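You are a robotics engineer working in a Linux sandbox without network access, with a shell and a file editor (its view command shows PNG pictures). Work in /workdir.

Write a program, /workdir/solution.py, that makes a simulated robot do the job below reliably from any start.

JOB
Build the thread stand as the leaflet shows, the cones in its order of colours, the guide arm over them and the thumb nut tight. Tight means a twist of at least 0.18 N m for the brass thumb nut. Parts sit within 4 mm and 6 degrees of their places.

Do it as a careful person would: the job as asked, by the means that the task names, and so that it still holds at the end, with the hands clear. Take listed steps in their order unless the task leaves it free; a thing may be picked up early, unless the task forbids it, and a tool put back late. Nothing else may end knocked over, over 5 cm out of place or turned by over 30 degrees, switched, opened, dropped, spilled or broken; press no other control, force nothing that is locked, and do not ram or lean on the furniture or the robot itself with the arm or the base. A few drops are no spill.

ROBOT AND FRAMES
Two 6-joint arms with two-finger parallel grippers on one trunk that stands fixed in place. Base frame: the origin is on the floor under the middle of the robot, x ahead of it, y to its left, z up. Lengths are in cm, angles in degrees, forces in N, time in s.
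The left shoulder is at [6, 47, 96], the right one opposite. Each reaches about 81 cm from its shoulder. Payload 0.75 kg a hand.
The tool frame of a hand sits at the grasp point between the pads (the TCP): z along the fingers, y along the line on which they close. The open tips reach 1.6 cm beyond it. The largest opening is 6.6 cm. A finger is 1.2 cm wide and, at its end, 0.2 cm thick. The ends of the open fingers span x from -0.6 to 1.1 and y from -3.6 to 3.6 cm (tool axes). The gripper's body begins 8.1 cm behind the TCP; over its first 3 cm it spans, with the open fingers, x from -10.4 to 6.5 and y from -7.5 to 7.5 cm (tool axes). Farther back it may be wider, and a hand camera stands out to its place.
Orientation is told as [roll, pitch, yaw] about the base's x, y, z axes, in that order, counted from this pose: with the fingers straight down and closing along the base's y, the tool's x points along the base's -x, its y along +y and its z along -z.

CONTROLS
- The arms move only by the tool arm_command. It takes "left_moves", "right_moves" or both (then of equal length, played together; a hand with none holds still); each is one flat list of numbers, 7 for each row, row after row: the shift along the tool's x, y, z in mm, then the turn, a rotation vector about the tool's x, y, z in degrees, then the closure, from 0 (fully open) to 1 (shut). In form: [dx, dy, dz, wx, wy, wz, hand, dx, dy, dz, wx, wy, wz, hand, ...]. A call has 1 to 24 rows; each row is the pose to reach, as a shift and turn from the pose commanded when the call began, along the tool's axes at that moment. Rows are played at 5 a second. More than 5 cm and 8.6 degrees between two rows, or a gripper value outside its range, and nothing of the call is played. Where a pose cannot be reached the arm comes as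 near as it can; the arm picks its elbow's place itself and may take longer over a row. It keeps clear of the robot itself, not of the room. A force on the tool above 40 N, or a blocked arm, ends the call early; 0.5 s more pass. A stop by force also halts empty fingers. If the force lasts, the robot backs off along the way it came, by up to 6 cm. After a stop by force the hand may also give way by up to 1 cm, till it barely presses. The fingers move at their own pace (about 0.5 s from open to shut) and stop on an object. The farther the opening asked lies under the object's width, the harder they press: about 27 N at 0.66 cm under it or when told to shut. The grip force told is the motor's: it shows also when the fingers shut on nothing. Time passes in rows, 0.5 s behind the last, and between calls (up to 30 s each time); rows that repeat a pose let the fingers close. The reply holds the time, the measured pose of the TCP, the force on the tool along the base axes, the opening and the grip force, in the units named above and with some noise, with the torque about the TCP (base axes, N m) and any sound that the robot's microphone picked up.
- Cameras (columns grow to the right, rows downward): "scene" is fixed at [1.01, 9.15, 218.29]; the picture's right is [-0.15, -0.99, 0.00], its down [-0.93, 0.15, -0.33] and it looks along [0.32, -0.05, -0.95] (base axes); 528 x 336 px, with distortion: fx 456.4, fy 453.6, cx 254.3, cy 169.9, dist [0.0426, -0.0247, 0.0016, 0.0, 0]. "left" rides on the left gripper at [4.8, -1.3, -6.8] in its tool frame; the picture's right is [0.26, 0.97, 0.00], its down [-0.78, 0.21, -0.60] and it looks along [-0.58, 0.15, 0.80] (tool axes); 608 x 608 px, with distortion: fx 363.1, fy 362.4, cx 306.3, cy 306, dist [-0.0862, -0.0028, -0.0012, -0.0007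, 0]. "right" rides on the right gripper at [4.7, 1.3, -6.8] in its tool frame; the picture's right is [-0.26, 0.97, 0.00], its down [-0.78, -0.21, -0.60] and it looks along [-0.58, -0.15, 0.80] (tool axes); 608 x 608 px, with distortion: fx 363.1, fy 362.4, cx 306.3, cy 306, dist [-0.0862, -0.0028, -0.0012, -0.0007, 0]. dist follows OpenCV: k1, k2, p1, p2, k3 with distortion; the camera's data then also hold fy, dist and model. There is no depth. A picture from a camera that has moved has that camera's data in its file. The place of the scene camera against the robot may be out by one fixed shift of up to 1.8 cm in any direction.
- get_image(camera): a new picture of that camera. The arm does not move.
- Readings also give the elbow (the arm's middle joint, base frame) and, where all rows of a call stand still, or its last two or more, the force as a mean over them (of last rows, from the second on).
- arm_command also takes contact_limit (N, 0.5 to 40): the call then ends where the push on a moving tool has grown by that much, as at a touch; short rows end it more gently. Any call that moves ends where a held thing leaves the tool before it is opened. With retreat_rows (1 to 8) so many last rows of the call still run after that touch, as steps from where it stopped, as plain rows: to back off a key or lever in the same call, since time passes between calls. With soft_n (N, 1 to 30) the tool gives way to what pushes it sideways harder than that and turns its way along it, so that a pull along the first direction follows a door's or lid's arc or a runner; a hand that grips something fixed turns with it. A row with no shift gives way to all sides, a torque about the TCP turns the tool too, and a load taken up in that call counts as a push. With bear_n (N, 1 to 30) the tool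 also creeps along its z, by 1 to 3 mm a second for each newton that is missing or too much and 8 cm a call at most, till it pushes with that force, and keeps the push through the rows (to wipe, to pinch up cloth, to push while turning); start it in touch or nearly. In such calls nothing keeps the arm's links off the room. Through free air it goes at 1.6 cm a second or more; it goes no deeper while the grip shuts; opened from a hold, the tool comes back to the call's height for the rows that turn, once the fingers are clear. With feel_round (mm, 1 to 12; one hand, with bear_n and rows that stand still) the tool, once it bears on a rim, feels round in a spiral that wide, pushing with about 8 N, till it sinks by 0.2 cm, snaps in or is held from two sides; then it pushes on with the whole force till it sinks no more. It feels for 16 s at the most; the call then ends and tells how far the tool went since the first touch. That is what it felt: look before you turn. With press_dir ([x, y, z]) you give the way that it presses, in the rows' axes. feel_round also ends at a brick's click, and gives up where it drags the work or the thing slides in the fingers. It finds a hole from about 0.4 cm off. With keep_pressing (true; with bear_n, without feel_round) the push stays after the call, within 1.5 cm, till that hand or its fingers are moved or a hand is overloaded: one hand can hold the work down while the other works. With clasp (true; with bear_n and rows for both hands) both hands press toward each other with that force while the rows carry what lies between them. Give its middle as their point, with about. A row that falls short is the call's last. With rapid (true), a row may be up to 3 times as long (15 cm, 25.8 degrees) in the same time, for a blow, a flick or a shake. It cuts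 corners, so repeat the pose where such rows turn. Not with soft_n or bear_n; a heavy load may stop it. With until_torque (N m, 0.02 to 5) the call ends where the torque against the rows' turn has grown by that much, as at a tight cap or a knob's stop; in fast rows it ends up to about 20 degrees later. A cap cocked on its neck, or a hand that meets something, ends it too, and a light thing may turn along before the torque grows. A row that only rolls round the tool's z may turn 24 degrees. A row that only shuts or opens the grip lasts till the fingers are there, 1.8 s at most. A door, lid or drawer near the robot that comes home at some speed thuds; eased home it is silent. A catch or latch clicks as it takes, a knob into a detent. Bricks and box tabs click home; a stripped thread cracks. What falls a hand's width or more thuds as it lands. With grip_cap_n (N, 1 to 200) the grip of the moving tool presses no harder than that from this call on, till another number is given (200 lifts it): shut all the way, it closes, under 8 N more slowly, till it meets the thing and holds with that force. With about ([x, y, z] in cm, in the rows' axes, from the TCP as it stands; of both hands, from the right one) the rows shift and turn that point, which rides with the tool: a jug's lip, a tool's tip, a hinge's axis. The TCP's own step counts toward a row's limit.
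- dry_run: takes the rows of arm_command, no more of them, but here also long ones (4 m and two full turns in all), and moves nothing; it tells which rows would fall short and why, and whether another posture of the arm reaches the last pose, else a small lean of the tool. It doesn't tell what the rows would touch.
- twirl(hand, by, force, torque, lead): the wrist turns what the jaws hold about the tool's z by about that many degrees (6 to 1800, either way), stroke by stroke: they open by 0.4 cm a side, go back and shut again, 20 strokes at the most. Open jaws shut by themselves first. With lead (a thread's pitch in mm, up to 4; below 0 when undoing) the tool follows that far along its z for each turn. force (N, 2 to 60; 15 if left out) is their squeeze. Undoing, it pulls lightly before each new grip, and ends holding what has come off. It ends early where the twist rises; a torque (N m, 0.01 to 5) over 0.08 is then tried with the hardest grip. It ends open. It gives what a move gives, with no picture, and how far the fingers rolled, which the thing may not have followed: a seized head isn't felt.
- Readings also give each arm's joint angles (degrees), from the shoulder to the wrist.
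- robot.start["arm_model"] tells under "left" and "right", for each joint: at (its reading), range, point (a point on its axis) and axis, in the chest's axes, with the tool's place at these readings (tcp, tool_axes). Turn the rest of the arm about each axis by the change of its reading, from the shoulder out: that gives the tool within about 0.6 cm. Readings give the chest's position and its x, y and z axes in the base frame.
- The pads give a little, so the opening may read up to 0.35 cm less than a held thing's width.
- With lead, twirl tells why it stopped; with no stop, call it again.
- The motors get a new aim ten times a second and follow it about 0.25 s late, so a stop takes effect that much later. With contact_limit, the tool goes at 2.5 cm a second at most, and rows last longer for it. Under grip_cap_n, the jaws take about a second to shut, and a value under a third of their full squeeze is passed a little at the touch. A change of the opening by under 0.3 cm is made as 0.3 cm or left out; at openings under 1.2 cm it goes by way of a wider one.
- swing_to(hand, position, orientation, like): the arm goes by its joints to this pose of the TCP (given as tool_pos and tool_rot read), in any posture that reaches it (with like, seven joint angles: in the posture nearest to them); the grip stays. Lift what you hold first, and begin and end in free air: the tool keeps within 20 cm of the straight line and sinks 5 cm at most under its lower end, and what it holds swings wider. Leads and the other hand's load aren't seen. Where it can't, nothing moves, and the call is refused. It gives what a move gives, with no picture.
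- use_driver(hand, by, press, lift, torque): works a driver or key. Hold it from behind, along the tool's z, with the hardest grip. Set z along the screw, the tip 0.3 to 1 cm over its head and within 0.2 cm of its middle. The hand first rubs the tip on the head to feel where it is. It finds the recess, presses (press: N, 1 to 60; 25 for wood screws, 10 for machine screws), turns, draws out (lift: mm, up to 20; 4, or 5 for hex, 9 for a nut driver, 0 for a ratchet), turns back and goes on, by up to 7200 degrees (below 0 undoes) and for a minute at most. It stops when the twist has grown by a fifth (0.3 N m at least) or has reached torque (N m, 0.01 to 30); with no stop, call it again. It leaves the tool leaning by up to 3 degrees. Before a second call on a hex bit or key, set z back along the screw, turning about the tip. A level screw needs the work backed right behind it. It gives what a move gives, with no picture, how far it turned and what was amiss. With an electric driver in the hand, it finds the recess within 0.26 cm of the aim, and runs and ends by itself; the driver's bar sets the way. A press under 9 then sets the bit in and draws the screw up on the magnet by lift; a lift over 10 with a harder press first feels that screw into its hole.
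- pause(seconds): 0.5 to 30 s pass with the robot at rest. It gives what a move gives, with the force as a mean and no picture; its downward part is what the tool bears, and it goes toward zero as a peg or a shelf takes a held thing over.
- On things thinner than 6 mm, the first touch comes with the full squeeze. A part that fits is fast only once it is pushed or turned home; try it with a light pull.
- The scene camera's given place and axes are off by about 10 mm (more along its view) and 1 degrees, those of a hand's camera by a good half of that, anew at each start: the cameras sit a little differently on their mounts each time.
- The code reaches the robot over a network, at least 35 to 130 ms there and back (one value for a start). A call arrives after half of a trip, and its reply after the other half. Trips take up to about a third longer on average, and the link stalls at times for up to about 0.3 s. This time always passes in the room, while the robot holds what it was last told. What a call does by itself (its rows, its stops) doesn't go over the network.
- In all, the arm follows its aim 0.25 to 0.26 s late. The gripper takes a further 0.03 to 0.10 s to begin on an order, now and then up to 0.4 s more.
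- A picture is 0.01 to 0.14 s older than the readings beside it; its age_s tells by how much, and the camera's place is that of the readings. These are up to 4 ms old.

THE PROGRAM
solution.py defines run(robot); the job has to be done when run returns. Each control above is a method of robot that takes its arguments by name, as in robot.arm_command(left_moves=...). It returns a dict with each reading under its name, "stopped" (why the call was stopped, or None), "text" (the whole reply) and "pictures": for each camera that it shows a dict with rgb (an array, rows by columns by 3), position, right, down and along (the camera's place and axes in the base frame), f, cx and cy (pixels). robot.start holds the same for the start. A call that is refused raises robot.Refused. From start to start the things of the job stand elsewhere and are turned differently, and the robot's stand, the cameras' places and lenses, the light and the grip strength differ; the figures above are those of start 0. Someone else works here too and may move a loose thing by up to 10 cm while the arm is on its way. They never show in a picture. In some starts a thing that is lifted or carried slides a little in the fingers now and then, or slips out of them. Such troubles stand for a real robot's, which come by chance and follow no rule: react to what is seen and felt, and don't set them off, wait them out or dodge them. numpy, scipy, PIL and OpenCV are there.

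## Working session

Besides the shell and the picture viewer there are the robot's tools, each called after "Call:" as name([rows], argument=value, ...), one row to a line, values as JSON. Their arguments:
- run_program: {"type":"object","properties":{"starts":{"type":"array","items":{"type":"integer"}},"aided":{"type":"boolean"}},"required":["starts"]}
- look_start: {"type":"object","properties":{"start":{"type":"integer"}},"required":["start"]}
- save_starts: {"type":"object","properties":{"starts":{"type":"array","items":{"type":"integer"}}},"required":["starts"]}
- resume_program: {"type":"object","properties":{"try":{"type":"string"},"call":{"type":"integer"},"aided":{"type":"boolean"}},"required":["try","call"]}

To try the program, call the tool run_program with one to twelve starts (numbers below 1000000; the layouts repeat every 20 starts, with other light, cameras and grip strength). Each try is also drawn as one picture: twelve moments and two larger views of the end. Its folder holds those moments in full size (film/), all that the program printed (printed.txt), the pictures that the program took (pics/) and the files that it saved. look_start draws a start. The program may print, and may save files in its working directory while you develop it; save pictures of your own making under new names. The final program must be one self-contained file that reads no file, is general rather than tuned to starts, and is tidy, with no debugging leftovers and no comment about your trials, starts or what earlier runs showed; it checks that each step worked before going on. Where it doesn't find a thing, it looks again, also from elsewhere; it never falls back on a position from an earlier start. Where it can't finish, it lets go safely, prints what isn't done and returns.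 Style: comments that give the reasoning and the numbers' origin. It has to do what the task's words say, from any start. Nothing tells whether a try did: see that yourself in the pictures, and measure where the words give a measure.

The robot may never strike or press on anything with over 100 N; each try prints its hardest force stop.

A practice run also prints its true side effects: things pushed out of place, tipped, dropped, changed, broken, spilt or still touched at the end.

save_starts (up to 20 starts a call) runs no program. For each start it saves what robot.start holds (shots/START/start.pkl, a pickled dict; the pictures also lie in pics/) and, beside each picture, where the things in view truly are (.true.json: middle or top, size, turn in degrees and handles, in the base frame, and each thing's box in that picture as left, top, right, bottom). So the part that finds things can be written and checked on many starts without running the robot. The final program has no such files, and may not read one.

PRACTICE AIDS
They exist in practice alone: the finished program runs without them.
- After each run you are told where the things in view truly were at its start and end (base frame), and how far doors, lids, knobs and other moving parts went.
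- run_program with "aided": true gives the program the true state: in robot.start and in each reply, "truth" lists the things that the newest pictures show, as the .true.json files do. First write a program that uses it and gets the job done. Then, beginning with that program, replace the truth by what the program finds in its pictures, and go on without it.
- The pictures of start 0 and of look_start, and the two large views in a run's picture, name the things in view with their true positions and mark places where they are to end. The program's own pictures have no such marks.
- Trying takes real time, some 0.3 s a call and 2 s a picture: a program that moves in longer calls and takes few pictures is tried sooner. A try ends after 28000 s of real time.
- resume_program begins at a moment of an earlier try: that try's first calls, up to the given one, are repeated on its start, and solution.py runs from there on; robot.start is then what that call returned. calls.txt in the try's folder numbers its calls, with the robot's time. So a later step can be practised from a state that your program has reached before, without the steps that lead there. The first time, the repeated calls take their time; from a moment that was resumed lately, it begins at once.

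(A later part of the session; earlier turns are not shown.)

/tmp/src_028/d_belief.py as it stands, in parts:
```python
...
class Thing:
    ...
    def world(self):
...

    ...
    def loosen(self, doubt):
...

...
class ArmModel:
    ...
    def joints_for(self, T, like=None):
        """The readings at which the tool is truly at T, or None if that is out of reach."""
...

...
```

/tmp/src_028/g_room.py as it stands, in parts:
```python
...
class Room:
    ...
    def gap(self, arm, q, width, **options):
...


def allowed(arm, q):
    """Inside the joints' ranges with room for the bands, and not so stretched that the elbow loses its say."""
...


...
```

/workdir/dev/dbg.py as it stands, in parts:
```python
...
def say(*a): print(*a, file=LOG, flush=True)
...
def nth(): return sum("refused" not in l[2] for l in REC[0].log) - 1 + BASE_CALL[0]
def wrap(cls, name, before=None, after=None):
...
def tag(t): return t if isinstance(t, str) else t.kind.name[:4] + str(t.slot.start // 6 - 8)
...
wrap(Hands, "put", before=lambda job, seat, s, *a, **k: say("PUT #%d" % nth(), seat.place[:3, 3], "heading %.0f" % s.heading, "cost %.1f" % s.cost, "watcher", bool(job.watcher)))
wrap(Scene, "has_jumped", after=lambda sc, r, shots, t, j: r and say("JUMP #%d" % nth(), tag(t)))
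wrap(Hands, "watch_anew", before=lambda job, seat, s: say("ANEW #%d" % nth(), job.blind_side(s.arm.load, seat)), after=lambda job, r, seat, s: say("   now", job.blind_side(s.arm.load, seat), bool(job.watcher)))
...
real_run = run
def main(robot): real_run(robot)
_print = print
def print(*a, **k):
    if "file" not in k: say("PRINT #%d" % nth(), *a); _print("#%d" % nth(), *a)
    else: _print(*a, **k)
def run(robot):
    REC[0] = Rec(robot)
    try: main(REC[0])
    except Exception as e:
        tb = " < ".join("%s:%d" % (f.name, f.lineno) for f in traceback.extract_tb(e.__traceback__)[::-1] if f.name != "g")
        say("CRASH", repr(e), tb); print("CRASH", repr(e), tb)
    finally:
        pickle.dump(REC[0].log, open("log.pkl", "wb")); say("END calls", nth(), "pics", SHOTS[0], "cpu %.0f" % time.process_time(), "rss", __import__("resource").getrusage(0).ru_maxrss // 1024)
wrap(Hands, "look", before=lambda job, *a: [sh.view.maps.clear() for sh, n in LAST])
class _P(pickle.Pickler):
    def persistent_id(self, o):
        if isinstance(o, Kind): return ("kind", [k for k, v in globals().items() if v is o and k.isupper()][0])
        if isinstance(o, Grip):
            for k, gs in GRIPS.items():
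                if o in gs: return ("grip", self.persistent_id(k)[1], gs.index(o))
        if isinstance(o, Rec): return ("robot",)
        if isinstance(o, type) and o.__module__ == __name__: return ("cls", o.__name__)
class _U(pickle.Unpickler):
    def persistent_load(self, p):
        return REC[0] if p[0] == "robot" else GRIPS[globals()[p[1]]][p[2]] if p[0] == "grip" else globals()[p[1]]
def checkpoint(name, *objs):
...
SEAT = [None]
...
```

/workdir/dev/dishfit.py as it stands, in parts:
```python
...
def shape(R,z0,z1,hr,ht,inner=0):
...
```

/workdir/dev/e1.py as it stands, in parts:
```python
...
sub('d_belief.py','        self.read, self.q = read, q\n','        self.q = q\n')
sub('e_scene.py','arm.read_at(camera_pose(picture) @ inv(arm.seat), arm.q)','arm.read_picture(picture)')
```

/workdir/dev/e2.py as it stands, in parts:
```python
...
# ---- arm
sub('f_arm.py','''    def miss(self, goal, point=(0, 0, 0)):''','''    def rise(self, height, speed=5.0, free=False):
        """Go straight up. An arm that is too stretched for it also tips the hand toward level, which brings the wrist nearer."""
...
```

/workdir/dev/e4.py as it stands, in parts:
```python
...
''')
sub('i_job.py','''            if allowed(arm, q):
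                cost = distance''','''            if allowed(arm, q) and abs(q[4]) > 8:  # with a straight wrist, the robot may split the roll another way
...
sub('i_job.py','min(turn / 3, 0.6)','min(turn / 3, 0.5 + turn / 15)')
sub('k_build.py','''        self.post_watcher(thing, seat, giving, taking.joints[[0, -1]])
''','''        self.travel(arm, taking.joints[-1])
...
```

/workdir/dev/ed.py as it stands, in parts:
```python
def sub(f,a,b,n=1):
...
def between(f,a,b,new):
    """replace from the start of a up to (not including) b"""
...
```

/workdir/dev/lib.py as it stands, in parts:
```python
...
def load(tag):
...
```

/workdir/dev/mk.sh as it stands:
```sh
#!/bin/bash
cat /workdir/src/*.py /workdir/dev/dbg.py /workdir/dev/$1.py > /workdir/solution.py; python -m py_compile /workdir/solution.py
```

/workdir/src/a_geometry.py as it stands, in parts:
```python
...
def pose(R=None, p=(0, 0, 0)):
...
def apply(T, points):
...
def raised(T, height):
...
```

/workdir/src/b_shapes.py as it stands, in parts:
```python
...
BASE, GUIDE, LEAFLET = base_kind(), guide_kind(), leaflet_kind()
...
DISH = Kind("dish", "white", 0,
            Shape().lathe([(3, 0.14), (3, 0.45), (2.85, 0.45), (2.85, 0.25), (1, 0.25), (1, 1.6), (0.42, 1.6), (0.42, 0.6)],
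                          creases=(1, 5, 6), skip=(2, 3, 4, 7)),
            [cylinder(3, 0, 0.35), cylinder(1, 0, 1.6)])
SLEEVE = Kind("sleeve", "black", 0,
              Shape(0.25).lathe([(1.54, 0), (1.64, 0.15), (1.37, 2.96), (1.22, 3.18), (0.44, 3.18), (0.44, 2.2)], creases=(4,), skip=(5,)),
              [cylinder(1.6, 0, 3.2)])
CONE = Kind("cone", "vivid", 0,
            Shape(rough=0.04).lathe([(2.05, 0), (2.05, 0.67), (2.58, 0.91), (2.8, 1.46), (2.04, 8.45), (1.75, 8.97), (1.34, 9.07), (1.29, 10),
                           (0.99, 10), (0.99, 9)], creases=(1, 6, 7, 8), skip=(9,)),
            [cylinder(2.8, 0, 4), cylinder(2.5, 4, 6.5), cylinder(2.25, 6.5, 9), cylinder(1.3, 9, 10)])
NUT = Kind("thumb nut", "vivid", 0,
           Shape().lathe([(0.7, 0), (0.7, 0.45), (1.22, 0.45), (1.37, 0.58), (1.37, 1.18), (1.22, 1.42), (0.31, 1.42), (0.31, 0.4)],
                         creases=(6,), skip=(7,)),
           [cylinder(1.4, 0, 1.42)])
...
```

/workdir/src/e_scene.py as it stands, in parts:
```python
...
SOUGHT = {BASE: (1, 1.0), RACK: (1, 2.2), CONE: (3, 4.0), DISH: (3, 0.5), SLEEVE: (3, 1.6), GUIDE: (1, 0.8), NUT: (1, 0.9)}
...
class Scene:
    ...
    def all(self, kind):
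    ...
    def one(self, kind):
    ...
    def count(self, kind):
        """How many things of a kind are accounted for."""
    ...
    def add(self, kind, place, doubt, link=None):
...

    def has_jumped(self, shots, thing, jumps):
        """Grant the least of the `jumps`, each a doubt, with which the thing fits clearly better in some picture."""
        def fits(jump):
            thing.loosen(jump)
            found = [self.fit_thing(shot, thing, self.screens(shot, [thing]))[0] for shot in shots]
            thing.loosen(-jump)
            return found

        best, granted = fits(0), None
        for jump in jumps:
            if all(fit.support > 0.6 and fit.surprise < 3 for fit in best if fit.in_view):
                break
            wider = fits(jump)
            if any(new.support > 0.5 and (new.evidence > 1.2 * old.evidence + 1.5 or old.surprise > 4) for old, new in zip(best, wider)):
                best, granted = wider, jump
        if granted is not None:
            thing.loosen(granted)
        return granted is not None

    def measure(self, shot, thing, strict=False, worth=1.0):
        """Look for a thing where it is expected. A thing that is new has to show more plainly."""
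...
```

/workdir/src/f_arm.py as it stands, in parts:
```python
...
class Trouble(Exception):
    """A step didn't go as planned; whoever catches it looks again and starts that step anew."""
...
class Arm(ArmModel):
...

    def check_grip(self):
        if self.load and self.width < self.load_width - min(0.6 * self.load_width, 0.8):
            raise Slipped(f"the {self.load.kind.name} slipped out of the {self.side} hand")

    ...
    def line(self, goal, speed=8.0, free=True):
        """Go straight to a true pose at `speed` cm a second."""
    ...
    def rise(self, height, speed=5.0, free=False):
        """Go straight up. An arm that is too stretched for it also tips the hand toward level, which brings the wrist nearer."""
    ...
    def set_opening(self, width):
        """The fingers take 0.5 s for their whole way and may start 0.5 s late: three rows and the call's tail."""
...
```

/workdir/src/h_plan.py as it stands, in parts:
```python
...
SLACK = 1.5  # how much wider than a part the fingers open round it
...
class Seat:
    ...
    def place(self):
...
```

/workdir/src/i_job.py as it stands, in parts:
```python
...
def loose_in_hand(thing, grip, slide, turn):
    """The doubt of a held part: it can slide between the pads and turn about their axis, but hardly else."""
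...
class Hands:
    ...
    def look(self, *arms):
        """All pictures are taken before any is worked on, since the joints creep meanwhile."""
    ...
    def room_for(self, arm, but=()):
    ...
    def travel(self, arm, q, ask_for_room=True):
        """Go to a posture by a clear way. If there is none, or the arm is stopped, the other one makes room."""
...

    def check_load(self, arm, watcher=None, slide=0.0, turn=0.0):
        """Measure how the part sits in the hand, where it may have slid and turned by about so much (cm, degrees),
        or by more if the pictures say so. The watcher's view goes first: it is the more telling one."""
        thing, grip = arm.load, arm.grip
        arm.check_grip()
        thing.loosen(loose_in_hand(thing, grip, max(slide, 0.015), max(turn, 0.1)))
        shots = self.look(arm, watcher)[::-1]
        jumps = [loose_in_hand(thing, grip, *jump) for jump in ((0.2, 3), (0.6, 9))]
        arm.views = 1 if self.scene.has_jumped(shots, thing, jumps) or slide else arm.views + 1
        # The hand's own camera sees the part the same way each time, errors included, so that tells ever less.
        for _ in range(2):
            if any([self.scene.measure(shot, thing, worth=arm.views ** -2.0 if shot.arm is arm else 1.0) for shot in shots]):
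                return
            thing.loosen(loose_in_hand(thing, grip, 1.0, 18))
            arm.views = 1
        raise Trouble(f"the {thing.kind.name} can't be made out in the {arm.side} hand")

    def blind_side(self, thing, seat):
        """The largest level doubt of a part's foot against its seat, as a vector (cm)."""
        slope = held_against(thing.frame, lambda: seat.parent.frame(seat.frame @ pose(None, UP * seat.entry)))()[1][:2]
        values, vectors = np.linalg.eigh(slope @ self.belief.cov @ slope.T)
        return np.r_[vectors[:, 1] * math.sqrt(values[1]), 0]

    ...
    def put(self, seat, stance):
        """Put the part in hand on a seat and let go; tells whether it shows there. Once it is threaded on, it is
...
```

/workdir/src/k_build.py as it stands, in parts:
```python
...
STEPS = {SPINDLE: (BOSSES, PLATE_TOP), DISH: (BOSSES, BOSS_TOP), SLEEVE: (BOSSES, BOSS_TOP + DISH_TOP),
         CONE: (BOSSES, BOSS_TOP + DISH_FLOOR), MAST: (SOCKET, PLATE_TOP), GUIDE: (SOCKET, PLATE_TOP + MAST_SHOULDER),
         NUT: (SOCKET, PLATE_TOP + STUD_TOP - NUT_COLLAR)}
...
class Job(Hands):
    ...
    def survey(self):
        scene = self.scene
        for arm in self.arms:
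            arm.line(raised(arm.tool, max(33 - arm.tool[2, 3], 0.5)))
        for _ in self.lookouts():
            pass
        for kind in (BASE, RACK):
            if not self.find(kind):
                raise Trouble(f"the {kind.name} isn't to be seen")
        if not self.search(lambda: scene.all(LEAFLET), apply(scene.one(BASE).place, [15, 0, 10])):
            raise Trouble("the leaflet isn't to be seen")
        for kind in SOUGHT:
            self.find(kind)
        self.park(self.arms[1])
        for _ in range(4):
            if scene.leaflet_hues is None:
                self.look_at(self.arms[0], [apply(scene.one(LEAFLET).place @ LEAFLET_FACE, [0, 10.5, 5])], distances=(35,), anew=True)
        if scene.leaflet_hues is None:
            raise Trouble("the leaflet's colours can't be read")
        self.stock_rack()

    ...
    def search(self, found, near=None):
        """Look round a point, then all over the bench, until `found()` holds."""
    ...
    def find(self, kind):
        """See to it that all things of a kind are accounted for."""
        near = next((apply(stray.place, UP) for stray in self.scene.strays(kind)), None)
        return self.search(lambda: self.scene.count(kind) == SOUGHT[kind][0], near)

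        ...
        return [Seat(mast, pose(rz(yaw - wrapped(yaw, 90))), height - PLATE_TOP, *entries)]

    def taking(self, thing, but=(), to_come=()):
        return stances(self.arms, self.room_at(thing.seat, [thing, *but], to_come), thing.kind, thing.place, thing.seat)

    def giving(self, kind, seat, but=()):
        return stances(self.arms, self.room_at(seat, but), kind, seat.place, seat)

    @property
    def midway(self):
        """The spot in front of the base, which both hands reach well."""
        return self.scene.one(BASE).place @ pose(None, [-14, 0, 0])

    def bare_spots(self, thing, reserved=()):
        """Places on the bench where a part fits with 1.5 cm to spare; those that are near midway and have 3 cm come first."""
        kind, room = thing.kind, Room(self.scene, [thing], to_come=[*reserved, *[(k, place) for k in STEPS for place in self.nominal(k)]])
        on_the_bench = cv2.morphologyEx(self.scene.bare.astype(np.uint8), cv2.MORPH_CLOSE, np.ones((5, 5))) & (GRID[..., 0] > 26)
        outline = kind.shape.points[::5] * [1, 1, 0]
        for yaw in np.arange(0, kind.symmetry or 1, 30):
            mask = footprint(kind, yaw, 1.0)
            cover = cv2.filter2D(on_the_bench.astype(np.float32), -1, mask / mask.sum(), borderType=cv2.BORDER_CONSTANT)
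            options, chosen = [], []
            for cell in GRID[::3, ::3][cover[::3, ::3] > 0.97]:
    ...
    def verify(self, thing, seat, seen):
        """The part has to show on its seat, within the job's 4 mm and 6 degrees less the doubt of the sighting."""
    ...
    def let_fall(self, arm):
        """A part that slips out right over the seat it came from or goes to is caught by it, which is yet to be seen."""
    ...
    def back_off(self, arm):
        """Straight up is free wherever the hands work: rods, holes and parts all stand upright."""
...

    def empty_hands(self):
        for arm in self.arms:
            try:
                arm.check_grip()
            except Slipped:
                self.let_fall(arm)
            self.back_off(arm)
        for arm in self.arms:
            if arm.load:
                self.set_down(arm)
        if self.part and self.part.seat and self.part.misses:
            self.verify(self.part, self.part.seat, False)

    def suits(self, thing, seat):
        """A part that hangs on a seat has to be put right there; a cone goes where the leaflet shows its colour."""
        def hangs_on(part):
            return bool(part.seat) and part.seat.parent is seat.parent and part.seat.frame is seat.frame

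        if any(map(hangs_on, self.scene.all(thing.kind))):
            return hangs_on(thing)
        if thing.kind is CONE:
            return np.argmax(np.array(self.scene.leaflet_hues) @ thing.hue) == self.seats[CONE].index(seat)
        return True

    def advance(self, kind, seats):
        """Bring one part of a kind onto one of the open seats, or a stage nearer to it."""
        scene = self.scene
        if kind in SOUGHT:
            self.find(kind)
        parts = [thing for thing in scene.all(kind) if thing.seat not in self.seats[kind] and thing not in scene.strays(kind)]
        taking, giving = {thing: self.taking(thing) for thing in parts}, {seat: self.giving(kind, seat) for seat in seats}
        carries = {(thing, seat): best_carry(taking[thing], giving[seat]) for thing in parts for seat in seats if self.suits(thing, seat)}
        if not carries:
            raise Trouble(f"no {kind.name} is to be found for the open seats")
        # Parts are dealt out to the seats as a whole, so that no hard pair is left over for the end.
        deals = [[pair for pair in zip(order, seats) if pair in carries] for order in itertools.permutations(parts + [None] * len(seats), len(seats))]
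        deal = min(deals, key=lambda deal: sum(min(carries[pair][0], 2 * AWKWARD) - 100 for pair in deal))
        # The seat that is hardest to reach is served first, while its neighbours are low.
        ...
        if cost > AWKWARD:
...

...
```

```bash
cat > /tmp/e.py <<'E'
from ed import *
sub('e_scene.py','''    def has_jumped(self, shots, thing, jumps):
        """Grant the least of the `jumps`, each a doubt, with which the thing fits clearly better in some picture."""''',
'''    def grant_jump(self, shots, thing, jumps):
        """Grant the least of the `jumps`, each a doubt, with which the thing fits clearly better in some picture.
        Gives the pictures with the best fit first, or none if the thing has stayed put."""''')
sub('e_scene.py','''        if granted is not None:
            thing.loosen(granted)
        return granted is not None
''','''        if granted is None:
            return []
        thing.loosen(granted)
        return sorted(shots, key=lambda shot: -best[shots.index(shot)].support)
''')
between('i_job.py','    def check_load(self','    def blind_side','''    def check_load(self, arm, watcher=None, slide=0.0, turn=0.0):
        """Measure how the part sits in the hand, where it may have slid and turned by about so much (cm, degrees),
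        or by more if the pictures say so. As a rule the watcher's view goes first: it is the more telling one."""
        thing, grip = arm.load, arm.grip
        arm.check_grip()
        thing.loosen(loose_in_hand(thing, grip, max(slide, 0.015), max(turn, 0.1)))
        shots = self.look(arm, watcher)[::-1]
        jumped = self.scene.grant_jump(shots, thing, [loose_in_hand(thing, grip, *jump) for jump in ((0.2, 3), (0.6, 9))])
        for wider in (0, 1, 1):
            arm.views = 1 if jumped or slide or wider else arm.views + 1
            doubt = wider * loose_in_hand(thing, grip, 1.0, 18)
            thing.loosen(doubt)
            # The hand's own camera sees the part the same way each time, errors included, so that tells ever less.
            if any([self.scene.measure(shot, thing, worth=arm.views ** -2.0 if shot.arm is arm else 1.0) for shot in jumped or shots]):
                return
            thing.loosen(-doubt)
        raise Trouble(f"the {thing.kind.name} can't be made out in the {arm.side} hand")

''')
sub('f_arm.py','''    def check_grip(self):
        if self.load and self.width < self.load_width - min(0.6 * self.load_width, 0.8):
''','''    @property
    def has_lost_load(self):
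        return self.load and self.width < self.load_width - min(0.6 * self.load_width, 0.8)

    def check_grip(self):
        if self.has_lost_load:
''')
sub('k_build.py','''        return self.search(lambda: self.scene.count(kind) == SOUGHT[kind][0], near)''',
'''        return self.search(lambda: self.scene.count(kind) == (len(STEPS[kind][0]) if kind in STEPS else 1), near)''')
sub('k_build.py','''        if kind in SOUGHT:
            self.find(kind)
        parts =''','''        self.find(kind)
        parts =''')
between('k_build.py','    def empty_hands(self):','    def suits','''    def lay_down(self, arm):
        """The last resort for a part that can't be made out or set upright: lower it onto a bare spot as it hangs, and open."""
        thing, room = arm.load, self.room_for(arm)
        lowest = np.r_[thing.world[:2, 3], apply(thing.world, thing.kind.shape.points)[:, 2].min()]
        for spot in self.bare_spots(thing):
            tool = pose(None, spot.place[:3, 3] - lowest) @ arm.tool
            low, high = (arm.joints_for(raised(tool, height)) for height in (0, 5))
            if all(allowed(arm, q) and room.gap(arm, q, arm.grip.width + SLACK, loaded=True, tips_low=True) > 0.3 for q in (low, high)):
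                self.travel(arm, high)
                arm.line(tool, speed=3, free=False)
                arm.set_opening(arm.grip.width + SLACK)
                self.let_fall(arm)
                return arm.rise(5)
        raise Trouble(f"there is no room for the {thing.kind.name} on the bench")

    def stand_clear(self):
        for arm in self.arms:
            if arm.has_lost_load:
                self.let_fall(arm)
            self.back_off(arm)

    def empty_hands(self):
        self.stand_clear()
        for arm, get_rid in itertools.product(self.arms, (self.set_down, self.set_down, self.lay_down)):
            try:
                if arm.load:
                    get_rid(arm)
            except Trouble as trouble:
                print(trouble)
                self.stand_clear()
        if any(arm.load for arm in self.arms):
            raise Trouble("a hand can't be emptied")
        if self.part and self.part.seat and self.part.misses:
            self.verify(self.part, self.part.seat, False)

''')
sub('dbg.py','wrap(Scene, "has_jumped"','wrap(Scene, "grant_jump"')
open('/workdir/dev/m9.py','w').write('''def main(robot):
    """Drops parts on purpose to try the recovery."""
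    job = Job(robot); n = int(os.getcwd().split("start")[-1].split("/")[0]) if "start" in os.getcwd() else None
    mode = int(round(abs(robot.start["right_tool_pos"][0]) * 100)) % 3 if n is None else n % 3
    say("MODE", mode, os.getcwd())
    done = set()
    def drop(arm):
        say("DROP #%d" % nth(), tag(arm.load), arm.load.world[:3, 3]); done.add(arm.load.kind)
        arm.set_opening(arm.grip.width + 1.2); arm.set_opening(0)
    def before_check(job, arm, watcher=None, slide=0.0, turn=0.0):
        k = arm.load.kind
        if k in done: return
        if mode == 0 and SEAT[0] is None: drop(arm)
        if mode == 1 and SEAT[0] is not None and SEAT[0].parent and (slide == 0.05 or slide == 0): drop(arm)
        if mode == 2 and k in (DISH, CONE, GUIDE) and slide == 0.04: BLIND[0] = arm.load; done.add(k); say("BLIND", tag(arm.load))
        if mode == 2 and k in (SLEEVE, NUT) and slide == 0.04: drop(arm)
    BLIND = [None]; measure = Scene.measure
    Scene.measure = lambda sc, shot, thing, *a, **k: False if thing is BLIND[0] and thing.holder else measure(sc, shot, thing, *a, **k)
    wrap(Job, "lay_down", before=lambda job, arm: say("LAYDOWN #%d" % nth()), after=lambda *a: BLIND.__setitem__(0, None))
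    wrap(Hands, "check_load", before=before_check)
    Job.tighten = lambda job: setattr(job, "tight", True)
    globals()["SPARE_TRIES"] = 4
    Job.__init__ = lambda self, robot: self.__dict__.update(job.__dict__) or [setattr(a, "job", self) for a in self.arms] and None
    real_run(robot)
''')
E
cd /workdir/dev; ./py /tmp/e.py; python - <<'E'
s=open('/workdir/dev/m9.py').read()
s=s.replace('job = Job(robot); n =','n =').replace('''    Job.__init__ = lambda self, robot: self.__dict__.update(job.__dict__) or [setattr(a, "job", self) for a in self.arms] and None\n''','')
open('/workdir/dev/m9.py','w').write(s)
E
grep -h -A1 "" /dev/null; ls -d /workdir/runs/030_start51/*| head -30 | tr '\n' ' '; N=4 ./py ep.py 030_start117 guid -v | cut -c1-170; cat /tmp/s1.txt /tmp/s2.txt | grep -vc FAIL;  cat /tmp/s1.txt /tmp/s2.txt | grep -E "FAIL|Error|clear|follow|reach" | tail -n +4
```

```text
/workdir/runs/030_start51/calls.txt /workdir/runs/030_start51/ck_arm.pkl /workdir/runs/030_start51/ck_cone.pkl /workdir/runs/030_start51/ck_dish.pkl /workdir/runs/030_start51/ck_mast.pkl /workdir/runs/030_start51/ck_nut.pkl /workdir/runs/030_start51/ck_sleeve.pkl /workdir/runs/030_start51/ck_spindle.pkl /workdir/runs/030_start51/ck_tighten.pkl /workdir/runs/030_start51/dbg.txt /workdir/runs/030_start51/film /workdir/runs/030_start51/film.png /workdir/runs/030_start51/log.pkl /workdir/runs/030_start51/o001.jpg /workdir/runs/030_start51/o002.jpg /workdir/runs/030_start51/o003.jpg /workdir/runs/030_start51/o004.jpg /workdir/runs/030_start51/o005.jpg /workdir/runs/030_start51/o006.jpg /workdir/runs/030_start51/o007.jpg /workdir/runs/030_start51/o008.jpg /workdir/runs/030_start51/o009.jpg /workdir/runs/030_start51/o010.jpg /workdir/runs/030_start51/o011.jpg /workdir/runs/030_start51/o012.jpg /workdir/runs/030_start51/o013.jpg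 /workdir/runs/030_start51/o014.jpg /workdir/runs/030_start51/o015.jpg /workdir/runs/030_start51/o016.jpg /workdir/runs/030_start51/o017.jpg    516 err [ 0.04 -0.04  0.05] lean 0.2/0 held [ 0.29 -0.    1.04] p19.9 r0.2 sd [0.04 0.02 0.05] r+ 0.65/6/0.4 
   520 err [ 0.08  0.05 -0.07] lean 3.1/3 held [0.29 0.   1.09] p22.7 r-0.0 sd [0.04 0.02 0.05] r+ 0.67/32/0.4 l+ 0.64/3/1.1 
   525 err [ 0.05 -0.01 -0.  ] lean 0.3/0 held [ 0.29 -0.    1.1 ] p22.7 r-0.0 sd [0.04 0.02 0.04] r+ 0.68/2/0.4 l+ 0.57/1/0.7 
   528 err [ 0.04 -0.02 -0.05] lean 0.2/0 held [ 0.29 -0.    1.1 ] p22.7 r0.0 sd [0.03 0.02 0.04] r+ 0.67/2/0.4 l+ 0.66/2/0.4 
030_start117 guid 516 n 3 mean [ 0.06  0.01 -0.04  0.21] max [0.08 0.05 0.07 0.28] bad 0 sd [0.05 0.04 0.06]
44
```

```bash
cd /workdir/dev; pkill -f sim.py; cat /tmp/s1.txt /tmp/s2.txt | grep -vc FAIL;  cat /tmp/s1.txt /tmp/s2.txt | grep -E "FAIL|Error|clear|follow|reach" | tail -n +4; python - <<'E'
s=open('/workdir/dev/m9.py').read()
i=s.index('    n = int('); j=s.index('    say("MODE"')
s=s[:i]+'''    x, y, _ = [t["centre"] for t in robot.start["truth"] if "mast" in t["name"]][0]
    mode = 0 if (x, y) == (50, -34.5) else 1 if (x, y) == (50, -39.5) else 2
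'''+s[j:]
open('/workdir/dev/m9.py','w').write(s)
E
cat m9.py; ./mk.sh m9
```

```text
63
ok   L6 s3 takes 17 worst 2.0 cpu 76 | unwatched sleeve; MOVED cone [51. 36.] [47. 31.]; the cone isn't where it was; relay guide arm [38. -4.]; no clear way for the right arm; trying again
ok   L6 s4 takes 17 worst 2.0 cpu 74 | unwatched sleeve; MOVED cone [51. 36.] [49. 33.]; the cone isn't where it was; relay guide arm [38. -4.]; no clear way for the right arm; trying again
def main(robot):
    """Drops parts on purpose to try the recovery."""
    x, y, _ = [t["centre"] for t in robot.start["truth"] if "mast" in t["name"]][0]
    mode = 0 if (x, y) == (50, -34.5) else 1 if (x, y) == (50, -39.5) else 2
    say("MODE", mode, os.getcwd())
    done = set()
    def drop(arm):
        say("DROP #%d" % nth(), tag(arm.load), arm.load.world[:3, 3]); done.add(arm.load.kind)
        arm.set_opening(arm.grip.width + 1.2); arm.set_opening(0)
    def before_check(job, arm, watcher=None, slide=0.0, turn=0.0):
        k = arm.load.kind
        if k in done: return
        if mode == 0 and SEAT[0] is None: drop(arm)
        if mode == 1 and SEAT[0] is not None and SEAT[0].parent and (slide == 0.05 or slide == 0): drop(arm)
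        if mode == 2 and k in (DISH, CONE, GUIDE) and slide == 0.04: BLIND[0] = arm.load; done.add(k); say("BLIND", tag(arm.load))
        if mode == 2 and k in (SLEEVE, NUT) and slide == 0.04: drop(arm)
    BLIND = [None]; measure = Scene.measure
    Scene.measure = lambda sc, shot, thing, *a, **k: False if thing is BLIND[0] and thing.holder else measure(sc, shot, thing, *a, **k)
    wrap(Job, "lay_down", before=lambda job, arm: say("LAYDOWN #%d" % nth()), after=lambda *a: BLIND.__setitem__(0, None))
    wrap(Hands, "check_load", before=before_check)
    Job.tighten = lambda job: setattr(job, "tight", True)
    globals()["SPARE_TRIES"] = 4
    real_run(robot)
```

```bash
cd /workdir; ls; ls src dev runs | head -150; wc -l src/*.py solution.py; cat dev/m9.py; cat dev/mk.sh
```

```text
__pycache__
dev
layouts.txt
pics
runs
shots
solution.py
src
start0
v
dev:
all.sh
ba.py
camfits.pkl
cams.pkl
core.py
dbg.py
devlib.py
dims.json
dishfit.py
dr.py
e1.py
e2.py
e3.py
e4.py
ed.py
ent.py
ep.py
ev.py
fv.py
jl.py
lay.pkl
lay.py
lay2.py
lg.py
lib.py
load.py
m0.py
m1.py
m2.py
m3.py
m4.py
m5.py
m6.py
m7.py
m8.py
m9.py
mk.sh
models.py
mont.py
ms.py
ns.py
nutlib.py
o1.txt
o2.txt
ov.py
plot.py
pv.py
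py
r1.py
r2.py
rerun.py
s1.py
s2.py
s3.py
s4.py
s5.py
s6.py
s7.py
shape.py
sim.py
sm.sh
smoke.py
sv.py
t0.py
t1.py
t10.py
t2.py
t3.py
t4.py
t5.py
t6.py
t7.py
t8.py
t9.py
things9.pkl
tw.py

runs:
002_start11
017_start41
017_start42
017_start44
017_start47
017_start48
017_start50
017_start51
017_start53
018_start41
019_start41
019_start42
020_start41
020_start42
021_start41
022_start41
023_start41
023_start9
024_start53
025_start53
026_start53
026_start60
027_start44
027_start53
028_start100
028_start103
028_start105
028_start106
028_start112
028_start114
028_start115
028_start116
028_start118
028_start119
029_start103
029_start105
029_start106
029_start116
030_start109
030_start117
030_start121
030_start122
030_start124
030_start127
030_start128
030_start130
030_start133
030_start51

src:
a_geometry.py
b_shapes.py
c_vision.py
d_belief.py
e_scene.py
f_arm.py
g_room.py
h_plan.py
i_job.py
j_nut.py
k_build.py
   202 src/a_geometry.py
   206 src/b_shapes.py
   210 src/c_vision.py
   187 src/d_belief.py
   327 src/e_scene.py
   197 src/f_arm.py
   154 src/g_room.py
   130 src/h_plan.py
   323 src/i_job.py
   146 src/j_nut.py
   404 src/k_build.py
  2643 solution.py
  5129 total
def main(robot):
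    """Drops parts on purpose to try the recovery."""
    x, y, _ = [t["centre"] for t in robot.start["truth"] if "mast" in t["name"]][0]
    mode = 0 if (x, y) == (50, -34.5) else 1 if (x, y) == (50, -39.5) else 2
    say("MODE", mode, os.getcwd())
    done = set()
    def drop(arm):
        say("DROP #%d" % nth(), tag(arm.load), arm.load.world[:3, 3]); done.add(arm.load.kind)
        arm.set_opening(arm.grip.width + 1.2); arm.set_opening(0)
    def before_check(job, arm, watcher=None, slide=0.0, turn=0.0):
        k = arm.load.kind
        if k in done: return
        if mode == 0 and SEAT[0] is None: drop(arm)
        if mode == 1 and SEAT[0] is not None and SEAT[0].parent and (slide == 0.05 or slide == 0): drop(arm)
        if mode == 2 and k in (DISH, CONE, GUIDE) and slide == 0.04: BLIND[0] = arm.load; done.add(k); say("BLIND", tag(arm.load))
        if mode == 2 and k in (SLEEVE, NUT) and slide == 0.04: drop(arm)
    BLIND = [None]; measure = Scene.measure
    Scene.measure = lambda sc, shot, thing, *a, **k: False if thing is BLIND[0] and thing.holder else measure(sc, shot, thing, *a, **k)
    wrap(Job, "lay_down", before=lambda job, arm: say("LAYDOWN #%d" % nth()), after=lambda *a: BLIND.__setitem__(0, None))
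    wrap(Hands, "check_load", before=before_check)
    Job.tighten = lambda job: setattr(job, "tight", True)
    globals()["SPARE_TRIES"] = 4
    real_run(robot)
#!/bin/bash
cat /workdir/src/*.py /workdir/dev/dbg.py /workdir/dev/$1.py > /workdir/solution.py; python -m py_compile /workdir/solution.py
```

```bash
cd /workdir; cat src/i_job.py
```

```text
# ---------------------------------------------------------------------------------------------
# The robot's skills: looking, travelling, taking a part and putting it on its seat
# ---------------------------------------------------------------------------------------------

# Tool poses of the left arm (x, y, z, heading, tilt), mirrored for the right one. They are high enough to
# clear anything in the kit, cover the bench between them, and differ enough to show the joints' errors.
LOOKOUTS = [(33, 8, 34, -10, -8), (36, 10, 30, -12, 20), (28, 24, 32, -40, 5), (32, 27, 36, 5, -12), (48, 30, 35, 0, -5),
            (50, 24, 33, -85, -10)]
PARKING = (22, 34, 34, -25, 0)
RODS = (SPINDLE, MAST)


def loose_in_hand(thing, grip, slide, turn):
    """The doubt of a held part: it can slide between the pads and turn about their axis, but hardly else."""
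    lever = carried(np.eye(6), -thing.place[:3, :3] @ grip.point)
    sideways, awry = min(slide / 3, 0.04), min(turn / 3, 0.5 + turn / 15)
    return lever @ spread([slide, sideways, slide], [awry, turn, awry]) @ lever.T


def aim_within(thing):
    """A cone's bore is wide; the chamfers that lead the other parts are 0.1 cm."""
    return 0.25 if thing.kind is CONE else 0.08


class Hands:
    def __init__(self, robot):
        self.robot, self.belief, self.rng = robot, Belief(), np.random.default_rng(1)
        self.arms = [Arm(self, "left"), Arm(self, "right")]
        self.scene = Scene(self.belief, self.arms)
        self.watcher = None  # the idle arm, while its camera is on the seat that the other one serves
        self.part = None  # the part that a hand has last reached for

    def call(self, control, **arguments):
        try:
            reply = getattr(self.robot, control)(**arguments)
        except self.robot.Refused as refusal:
            raise Refusal(f"{control} was refused: {refusal}")
        for arm in self.arms:
            arm.take_readings(reply)
        return reply

    def other(self, arm):
        return self.arms[arm is self.arms[0]]

    def look(self, *arms):
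        """All pictures are taken before any is worked on, since the joints creep meanwhile."""
        arms = [arm for arm in arms if arm]
        pictures = [self.robot.get_image(camera=arm.side)["pictures"][arm.side] for arm in arms]
        shots = [self.scene.develop(arm, picture) for arm, picture in zip(arms, pictures)]
        for shot in shots:
            self.scene.take_in(shot)
        return shots

    def sees(self, thing, *arms):
        return any(thing in shot.seen for shot in self.look(*arms))

    def posture(self, arm, x, y, z, heading, tilt):
        side = 1 if arm.side == "left" else -1
        return arm.joints_for(pose(grip_axes(side * heading, tilt), [x, side * y, z]))

    def room_for(self, arm, but=()):
        other = self.other(arm)
        return Room(self.scene, but, arm_balls(other, other.q, other.width))

    def travel(self, arm, q, ask_for_room=True):
        """Go to a posture by a clear way. If there is none, or the arm is stopped, the other one makes room."""
        if not allowed(arm, q):
            raise Trouble(f"the {arm.side} arm doesn't reach there")
        for last in (False, True):
            try:
                path = route(arm, q, self.room_for(arm), self.rng)
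                if path is None:
                    raise Trouble(f"no clear way for the {arm.side} arm")
                for waypoint in path:
                    if np.abs(waypoint - arm.q).max() > 0.3 or not arm.synced:
                        arm.swing(waypoint)
                return
            except Trouble as trouble:
                if last or isinstance(trouble, Slipped):
                    raise
            if ask_for_room and not self.other(arm).load:
                self.park(self.other(arm), False)

    def park(self, arm, ask_for_room=True):
        self.travel(arm, self.posture(arm, *PARKING), ask_for_room)

    def viewpoints(self, arm, targets, room, screens, across=None, distances=(19, 25, 33), dips=(12, 25, 40, 60), anew=False):
        """Postures from which the arm's camera sees the target points, the best first. Seen at a right angle
        to the level direction `across`, they show just what another camera can't tell: the depth."""
        middle, found = np.mean(targets, 0), []
        radial = bearing(middle - arm.kin.shoulder)
        for heading, dip, distance in itertools.product(radial + np.arange(-90, 91, 15), dips, distances):
            # The camera looks 36 degrees above the fingers; the targets go 10 degrees below its axis,
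            # where the fingers hide nothing.
            R = grip_axes(heading, 90 - dip - 36 + 10)
            ray = rz(bearing(R @ arm.seat[:3, 2])) @ rot([0, dip * DEG, 0])[:, 0]
            eye = middle - distance * ray
            q = arm.joints_for(pose(R, eye - R @ arm.seat[:3, 3]))
            if allowed(arm, q) and abs(q[4]) > 8:  # with a straight wrist, the robot may split the roll another way
                cost = distance / 15 + abs(dip - 25) / 50 + abs(heading - radial) / 200
                if across is not None:
                    cost += 1.2 / max(abs(math.sin((bearing(ray) - bearing(across)) * DEG)), 0.2)
                if anew:
                    cost += sum(2 for before in arm.eyes[-4:] if angle(middle - before, ray) < 20)
                found.append((cost + 6 * hidden_by(screens, eye, np.array(targets)).mean(), q))
        found.sort(key=lambda option: option[0])
        return (q for _, q in found if room.gap(arm, q, OPEN) > 2)

    def take_up(self, arm, viewpoints):
        """Go to the first of the viewpoints that can be reached."""
        for q in itertools.islice(viewpoints, 5):
            try:
                self.travel(arm, q)
            except Slipped:
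                raise
            except Trouble:
                continue
            arm.set_opening(OPEN)
            arm.eyes.append(apply(arm.tool, arm.seat[:3, 3]))
            return True
        return False

    def look_at(self, arm, targets, **options):
        screens = [(thing.kind.shape, thing.world, 0.2) for thing in self.scene.things
                   if np.linalg.norm(thing.world[:2, 3] - np.mean(targets, 0)[:2]) > 1.5]
        if self.take_up(arm, self.viewpoints(arm, targets, self.room_for(arm), screens, **options)):
            return self.look(arm)[0]
        return None

    def post_watcher(self, thing, seat, giving, postures=(), across=None):
        """Put the idle arm where it sees the part meet its seat from the side, clear of the other's postures.
        With `across`, it goes to a new place, from where that direction shows."""
        arm, watcher = giving.arm, self.other(giving.arm)
        room = Room(self.scene, (), np.vstack([arm_balls(arm, q, 4.0) for q in [arm.q, *postures, *giving.joints[[0, -1]]]]
                                              + [outline_balls(thing.kind, seat.at(h))[::4] for h in (seat.height, seat.entry + 2)]))
        tool = giving.grip.tool(seat.at(seat.entry), giving.heading, giving.tilt)
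        targets = [seat.at(seat.entry + h)[:3, 3] for h in (-1.5, 0, 0.8, thing.kind.height / 4)]
        screens = [(HAND, tool, 0.5)] + [(other.kind.shape, other.world, 0.2) for other in self.scene.things
                                         if other not in (thing, seat.parent, *self.touched_at(seat))]
        anew, across = across is not None, rz(giving.heading)[:, 0] if across is None else across
        if seat.parent and self.take_up(watcher, self.viewpoints(watcher, targets, room, screens, across, anew=anew)):
            self.watcher = watcher
        else:
            self.watcher = None
            self.park(watcher)

    def touched_at(self, seat):
        """The rod that a seat is on, with all that is on it already."""
        on_a_rod = seat and seat.parent and seat.parent.kind in RODS
        return [seat.parent] + self.scene.riders(seat.parent) if on_a_rod else []

    def room_at(self, seat, but=(), to_come=()):
        """What a hand has to keep clear of at a seat: of all that is on its rod, only the guide arm's bar."""
        touched = self.touched_at(seat)
        bars = [(CROSS_BAR, thing.place) for thing in touched if thing.kind is GUIDE and thing not in but]
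        return Room(self.scene, [*touched, *but], to_come=[*to_come, *bars])

    def take(self, thing, stance):
        """Come down on a part, looking again on the way in case it has been moved, grip it and lift it."""
        arm, grip, kind = stance.arm, stance.grip, thing.kind
        planned, lift = thing.place.copy(), max(clearing(thing.seat), 3.0)
        self.part, arm.grip = thing, grip

        def goal(height):
            turned = wrapped(bearing(thing.place[:3, 0]) - bearing(planned[:3, 0])) if kind.symmetry else 0
            return raised(grip.tool(thing.place, stance.heading + turned, stance.tilt), height)

        def check(doubt):
            if not thing.seat:
                thing.loosen(spread([doubt, doubt, 0], [0, 0, 5 * doubt * bool(kind.symmetry)]))
            if not self.sees(thing, arm):
                thing.misses += 1
            if thing.misses or np.linalg.norm(apply(thing.place, grip.point) - apply(planned, grip.point)) > 0.8:
                raise Trouble(f"the {kind.name} isn't where it was")

        top = max(hover(kind, grip), clearing(thing.seat) * bool(self.touched_at(thing.seat)))
        self.travel(arm, arm.joints_for(goal(top)))
        arm.set_opening(grip.width + SLACK)
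        check(0.15)
        arm.line(goal(hover(kind, grip) - 2.2))
        check(0.03)
        arm.settle(goal(0), 0.15, PAD, speed=5)
        check(0.03)
        if np.linalg.norm(arm.miss(goal(0), PAD)[:3]) > 0.25:
            arm.settle(goal(0), 0.2, PAD)
        arm.set_opening(0)
        if not grip.fits(arm.width):
            raise Trouble(f"the fingers shut to {arm.width:.1f} cm on the {kind.name}")
        held = inv(arm.tool) @ thing.place
        held[1, 3] -= apply(held, grip.point)[1]  # the fingers centre it
        arm.load, arm.load_width, arm.source = thing, arm.width, thing.seat
        thing.place, thing.holder, thing.seat = held, arm, None
        self.belief.renew(thing.slot, loose_in_hand(thing, grip, 0.1, 0.9 if kind in RODS else 1.5))
        arm.views = 0
        arm.rise(lift)
        self.check_load(arm)

    def check_load(self, arm, watcher=None, slide=0.0, turn=0.0):
        """Measure how the part sits in the hand, where it may have slid and turned by about so much (cm, degrees),
        or by more if the pictures say so. As a rule the watcher's view goes first: it is the more telling one."""
        thing, grip = arm.load, arm.grip
        arm.check_grip()
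        thing.loosen(loose_in_hand(thing, grip, max(slide, 0.015), max(turn, 0.1)))
        shots = self.look(arm, watcher)[::-1]
        jumped = self.scene.grant_jump(shots, thing, [loose_in_hand(thing, grip, *jump) for jump in ((0.2, 3), (0.6, 9))])
        for wider in (0, 1, 1):
            arm.views = 1 if jumped or slide or wider else arm.views + 1
            doubt = wider * loose_in_hand(thing, grip, 1.0, 18)
            thing.loosen(doubt)
            # The hand's own camera sees the part the same way each time, errors included, so that tells ever less.
            if any([self.scene.measure(shot, thing, worth=arm.views ** -2.0 if shot.arm is arm else 1.0) for shot in jumped or shots]):
                return
            thing.loosen(-doubt)
        raise Trouble(f"the {thing.kind.name} can't be made out in the {arm.side} hand")

    def blind_side(self, thing, seat):
        """The largest level doubt of a part's foot against its seat, as a vector (cm)."""
        slope = held_against(thing.frame, lambda: seat.parent.frame(seat.frame @ pose(None, UP * seat.entry)))()[1][:2]
        values, vectors = np.linalg.eigh(slope @ self.belief.cov @ slope.T)
        return np.r_[vectors[:, 1] * math.sqrt(values[1]), 0]

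    def tool_over(self, seat, stance, height, aside=(0, 0, 0)):
        """The tool's pose that puts the part in hand on the seat's axis, turned as the stance has it."""
        thing, target = stance.arm.load, seat.at(height)
        turned = target[:3, :3].T @ grip_axes(stance.heading, stance.tilt) @ thing.place[:3, :3]
        yaw = math.degrees(math.atan2(turned[1, 0] - turned[0, 1], turned[0, 0] + turned[1, 1]))
        if thing.kind.symmetry:
            yaw -= wrapped(yaw, thing.kind.symmetry)
        return pose(None, aside) @ target @ pose(rz(yaw)) @ inv(thing.place)

    def offset(self, thing, seat):
        """A part's foot in the seat's frame, and the angle between their axes."""
        relative = inv(seat.at(0)) @ thing.world
        return relative[:3, 3], angle(relative[:3, 2], UP)

    def skew(self, thing):
        """How far a part is turned against the base (degrees)."""
        return wrapped(bearing(thing.place[:3, 0]) - bearing(self.scene.one(BASE).place[:3, 0]), thing.kind.symmetry) if thing.kind.symmetry else 0

    def line_up(self, seat, stance, height, aside):
        arm, foot = stance.arm, stance.arm.load.place[:3, 3]
        for _ in range(3):
            arm.settle(self.tool_over(seat, stance, height, aside), aim_within(arm.load), foot, speed=4, tries=3)
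            self.check_load(arm, self.watcher)
            miss = arm.miss(self.tool_over(seat, stance, height, aside), foot)
            if np.linalg.norm(miss[:2]) < aim_within(arm.load) and np.linalg.norm(miss[3:5]) < 1.2 * DEG:
                return

    def watch_anew(self, seat, stance):
        """Move the watcher to where it shows what the pictures so far have told least."""
        arm = stance.arm
        self.post_watcher(arm.load, seat, stance, across=self.blind_side(arm.load, seat))
        self.check_load(arm, self.watcher)

    def feel_after(self, seat, arm):
        """Where the part's foot has got to in the seat's frame, after a touch that may have shifted both."""
        if self.touched_at(seat):
            self.scene.jostle(seat.parent)
        self.check_load(arm, self.watcher, 0.05, 0.5)
        return self.offset(arm.load, seat)[0]

    def stir(self, seat, stance, height, shift=0.35, lean=1.2):
        """Under a light push, lead the part twice round its place, by up to `shift` cm and `lean` degrees.
        That slips it off a rim or a ledge, and frees it where it binds."""
        arm, goal = stance.arm, self.tool_over(seat, stance, height)
        foot = pose(None, arm.load.place[:3, 3])
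        twists = [min(k / 2, (16 - k) / 2, 1) * np.r_[shift * rz(45 * k)[:, 0], lean * DEG * (rz(-45 * k)[:, 0] + UP * math.sin(k))]
                  for k in range(17)]
        arm.follow([nudged(goal @ foot, twist) @ inv(foot) for twist in twists], free=False)

    def enter(self, seat, stance, entry):
        """Thread the part onto its seat. The arm gives about 1 cm for 7 N, so a miss only presses lightly.
        After two misses the aim goes round the place that the cameras tell, in case they are a little out."""
        arm, thing = stance.arm, stance.arm.load
        depth, enough = min(0.9, entry - seat.height + 0.3), min(0.45, 0.6 * (entry - seat.height))
        for misses, turn in enumerate((0, 0, 0, 180, 90, 270)):
            if misses == 1 or (misses == 0 and np.linalg.norm(self.blind_side(thing, seat)) > 1.2 * aim_within(thing)):
                self.watch_anew(seat, stance)
            aside = rz(turn) @ unit(self.blind_side(thing, seat)) * 1.6 * aim_within(thing) * (misses > 1)
            self.line_up(seat, stance, entry + 0.45, aside)
            arm.line(self.tool_over(seat, stance, entry - depth, aside), speed=2, free=False)
            for stirred in (False, True):
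                foot = self.feel_after(seat, arm)
                if np.linalg.norm(foot[:2]) > 0.8:  # no part gets down beside its seat nearer than 1 cm
                    break
                if foot[2] < entry - enough:
                    return
                if not stirred:
                    self.stir(seat, stance, entry - depth)
            arm.rise(entry + 1.0 - foot[2], speed=3)
        raise Trouble(f"the {thing.kind.name} won't go onto its seat")

    def let_go(self, arm, seat):
        """Open the fingers. The part drops by what it still lacked, and settles within its play."""
        thing, arm.load = arm.load, None
        place, link = thing.frame()
        lacking, tilt = place[2, 3] - seat.place[2, 3], 2.5 if thing.kind is GUIDE else 1.0
        doubt = spread([0.1, 0.1, 0.1 + abs(lacking) / 2], [tilt, tilt, tilt * bool(thing.kind.symmetry)])
        thing.move_to(raised(place, -lacking), link, doubt)
        thing.seat = seat if seat.parent else None
        arm.set_opening(arm.grip.width + SLACK)
        if self.touched_at(seat):
            self.scene.jostle(seat.parent)

    def put(self, seat, stance):
        """Put the part in hand on a seat and let go; tells whether it shows there. Once it is threaded on, it is
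        let go even if it binds, since it is mostly the hand that cocks it."""
        arm, thing = stance.arm, stance.arm.load
        self.travel(arm, arm.joints_for(self.tool_over(seat, stance, seat.entry + 2)))
        self.check_load(arm, self.watcher, 0.04, 0.4)
        for entry in seat.entries:
            self.enter(seat, stance, entry)
        for press in (0.8, 1.3, None):  # cm: up to 9 N
            arm.line(self.tool_over(seat, stance, seat.height - 0.2), speed=4, free=False)
            height = self.feel_after(seat, arm)[2]
            if height < seat.height + 0.2 or not press:
                break
            self.stir(seat, stance, height - press)
        self.let_go(arm, seat)
        arm.rise(max(hover(thing.kind, stance.grip), clearing(seat)), speed=8, free=True)
        return self.sees(thing, arm, self.watcher)
```

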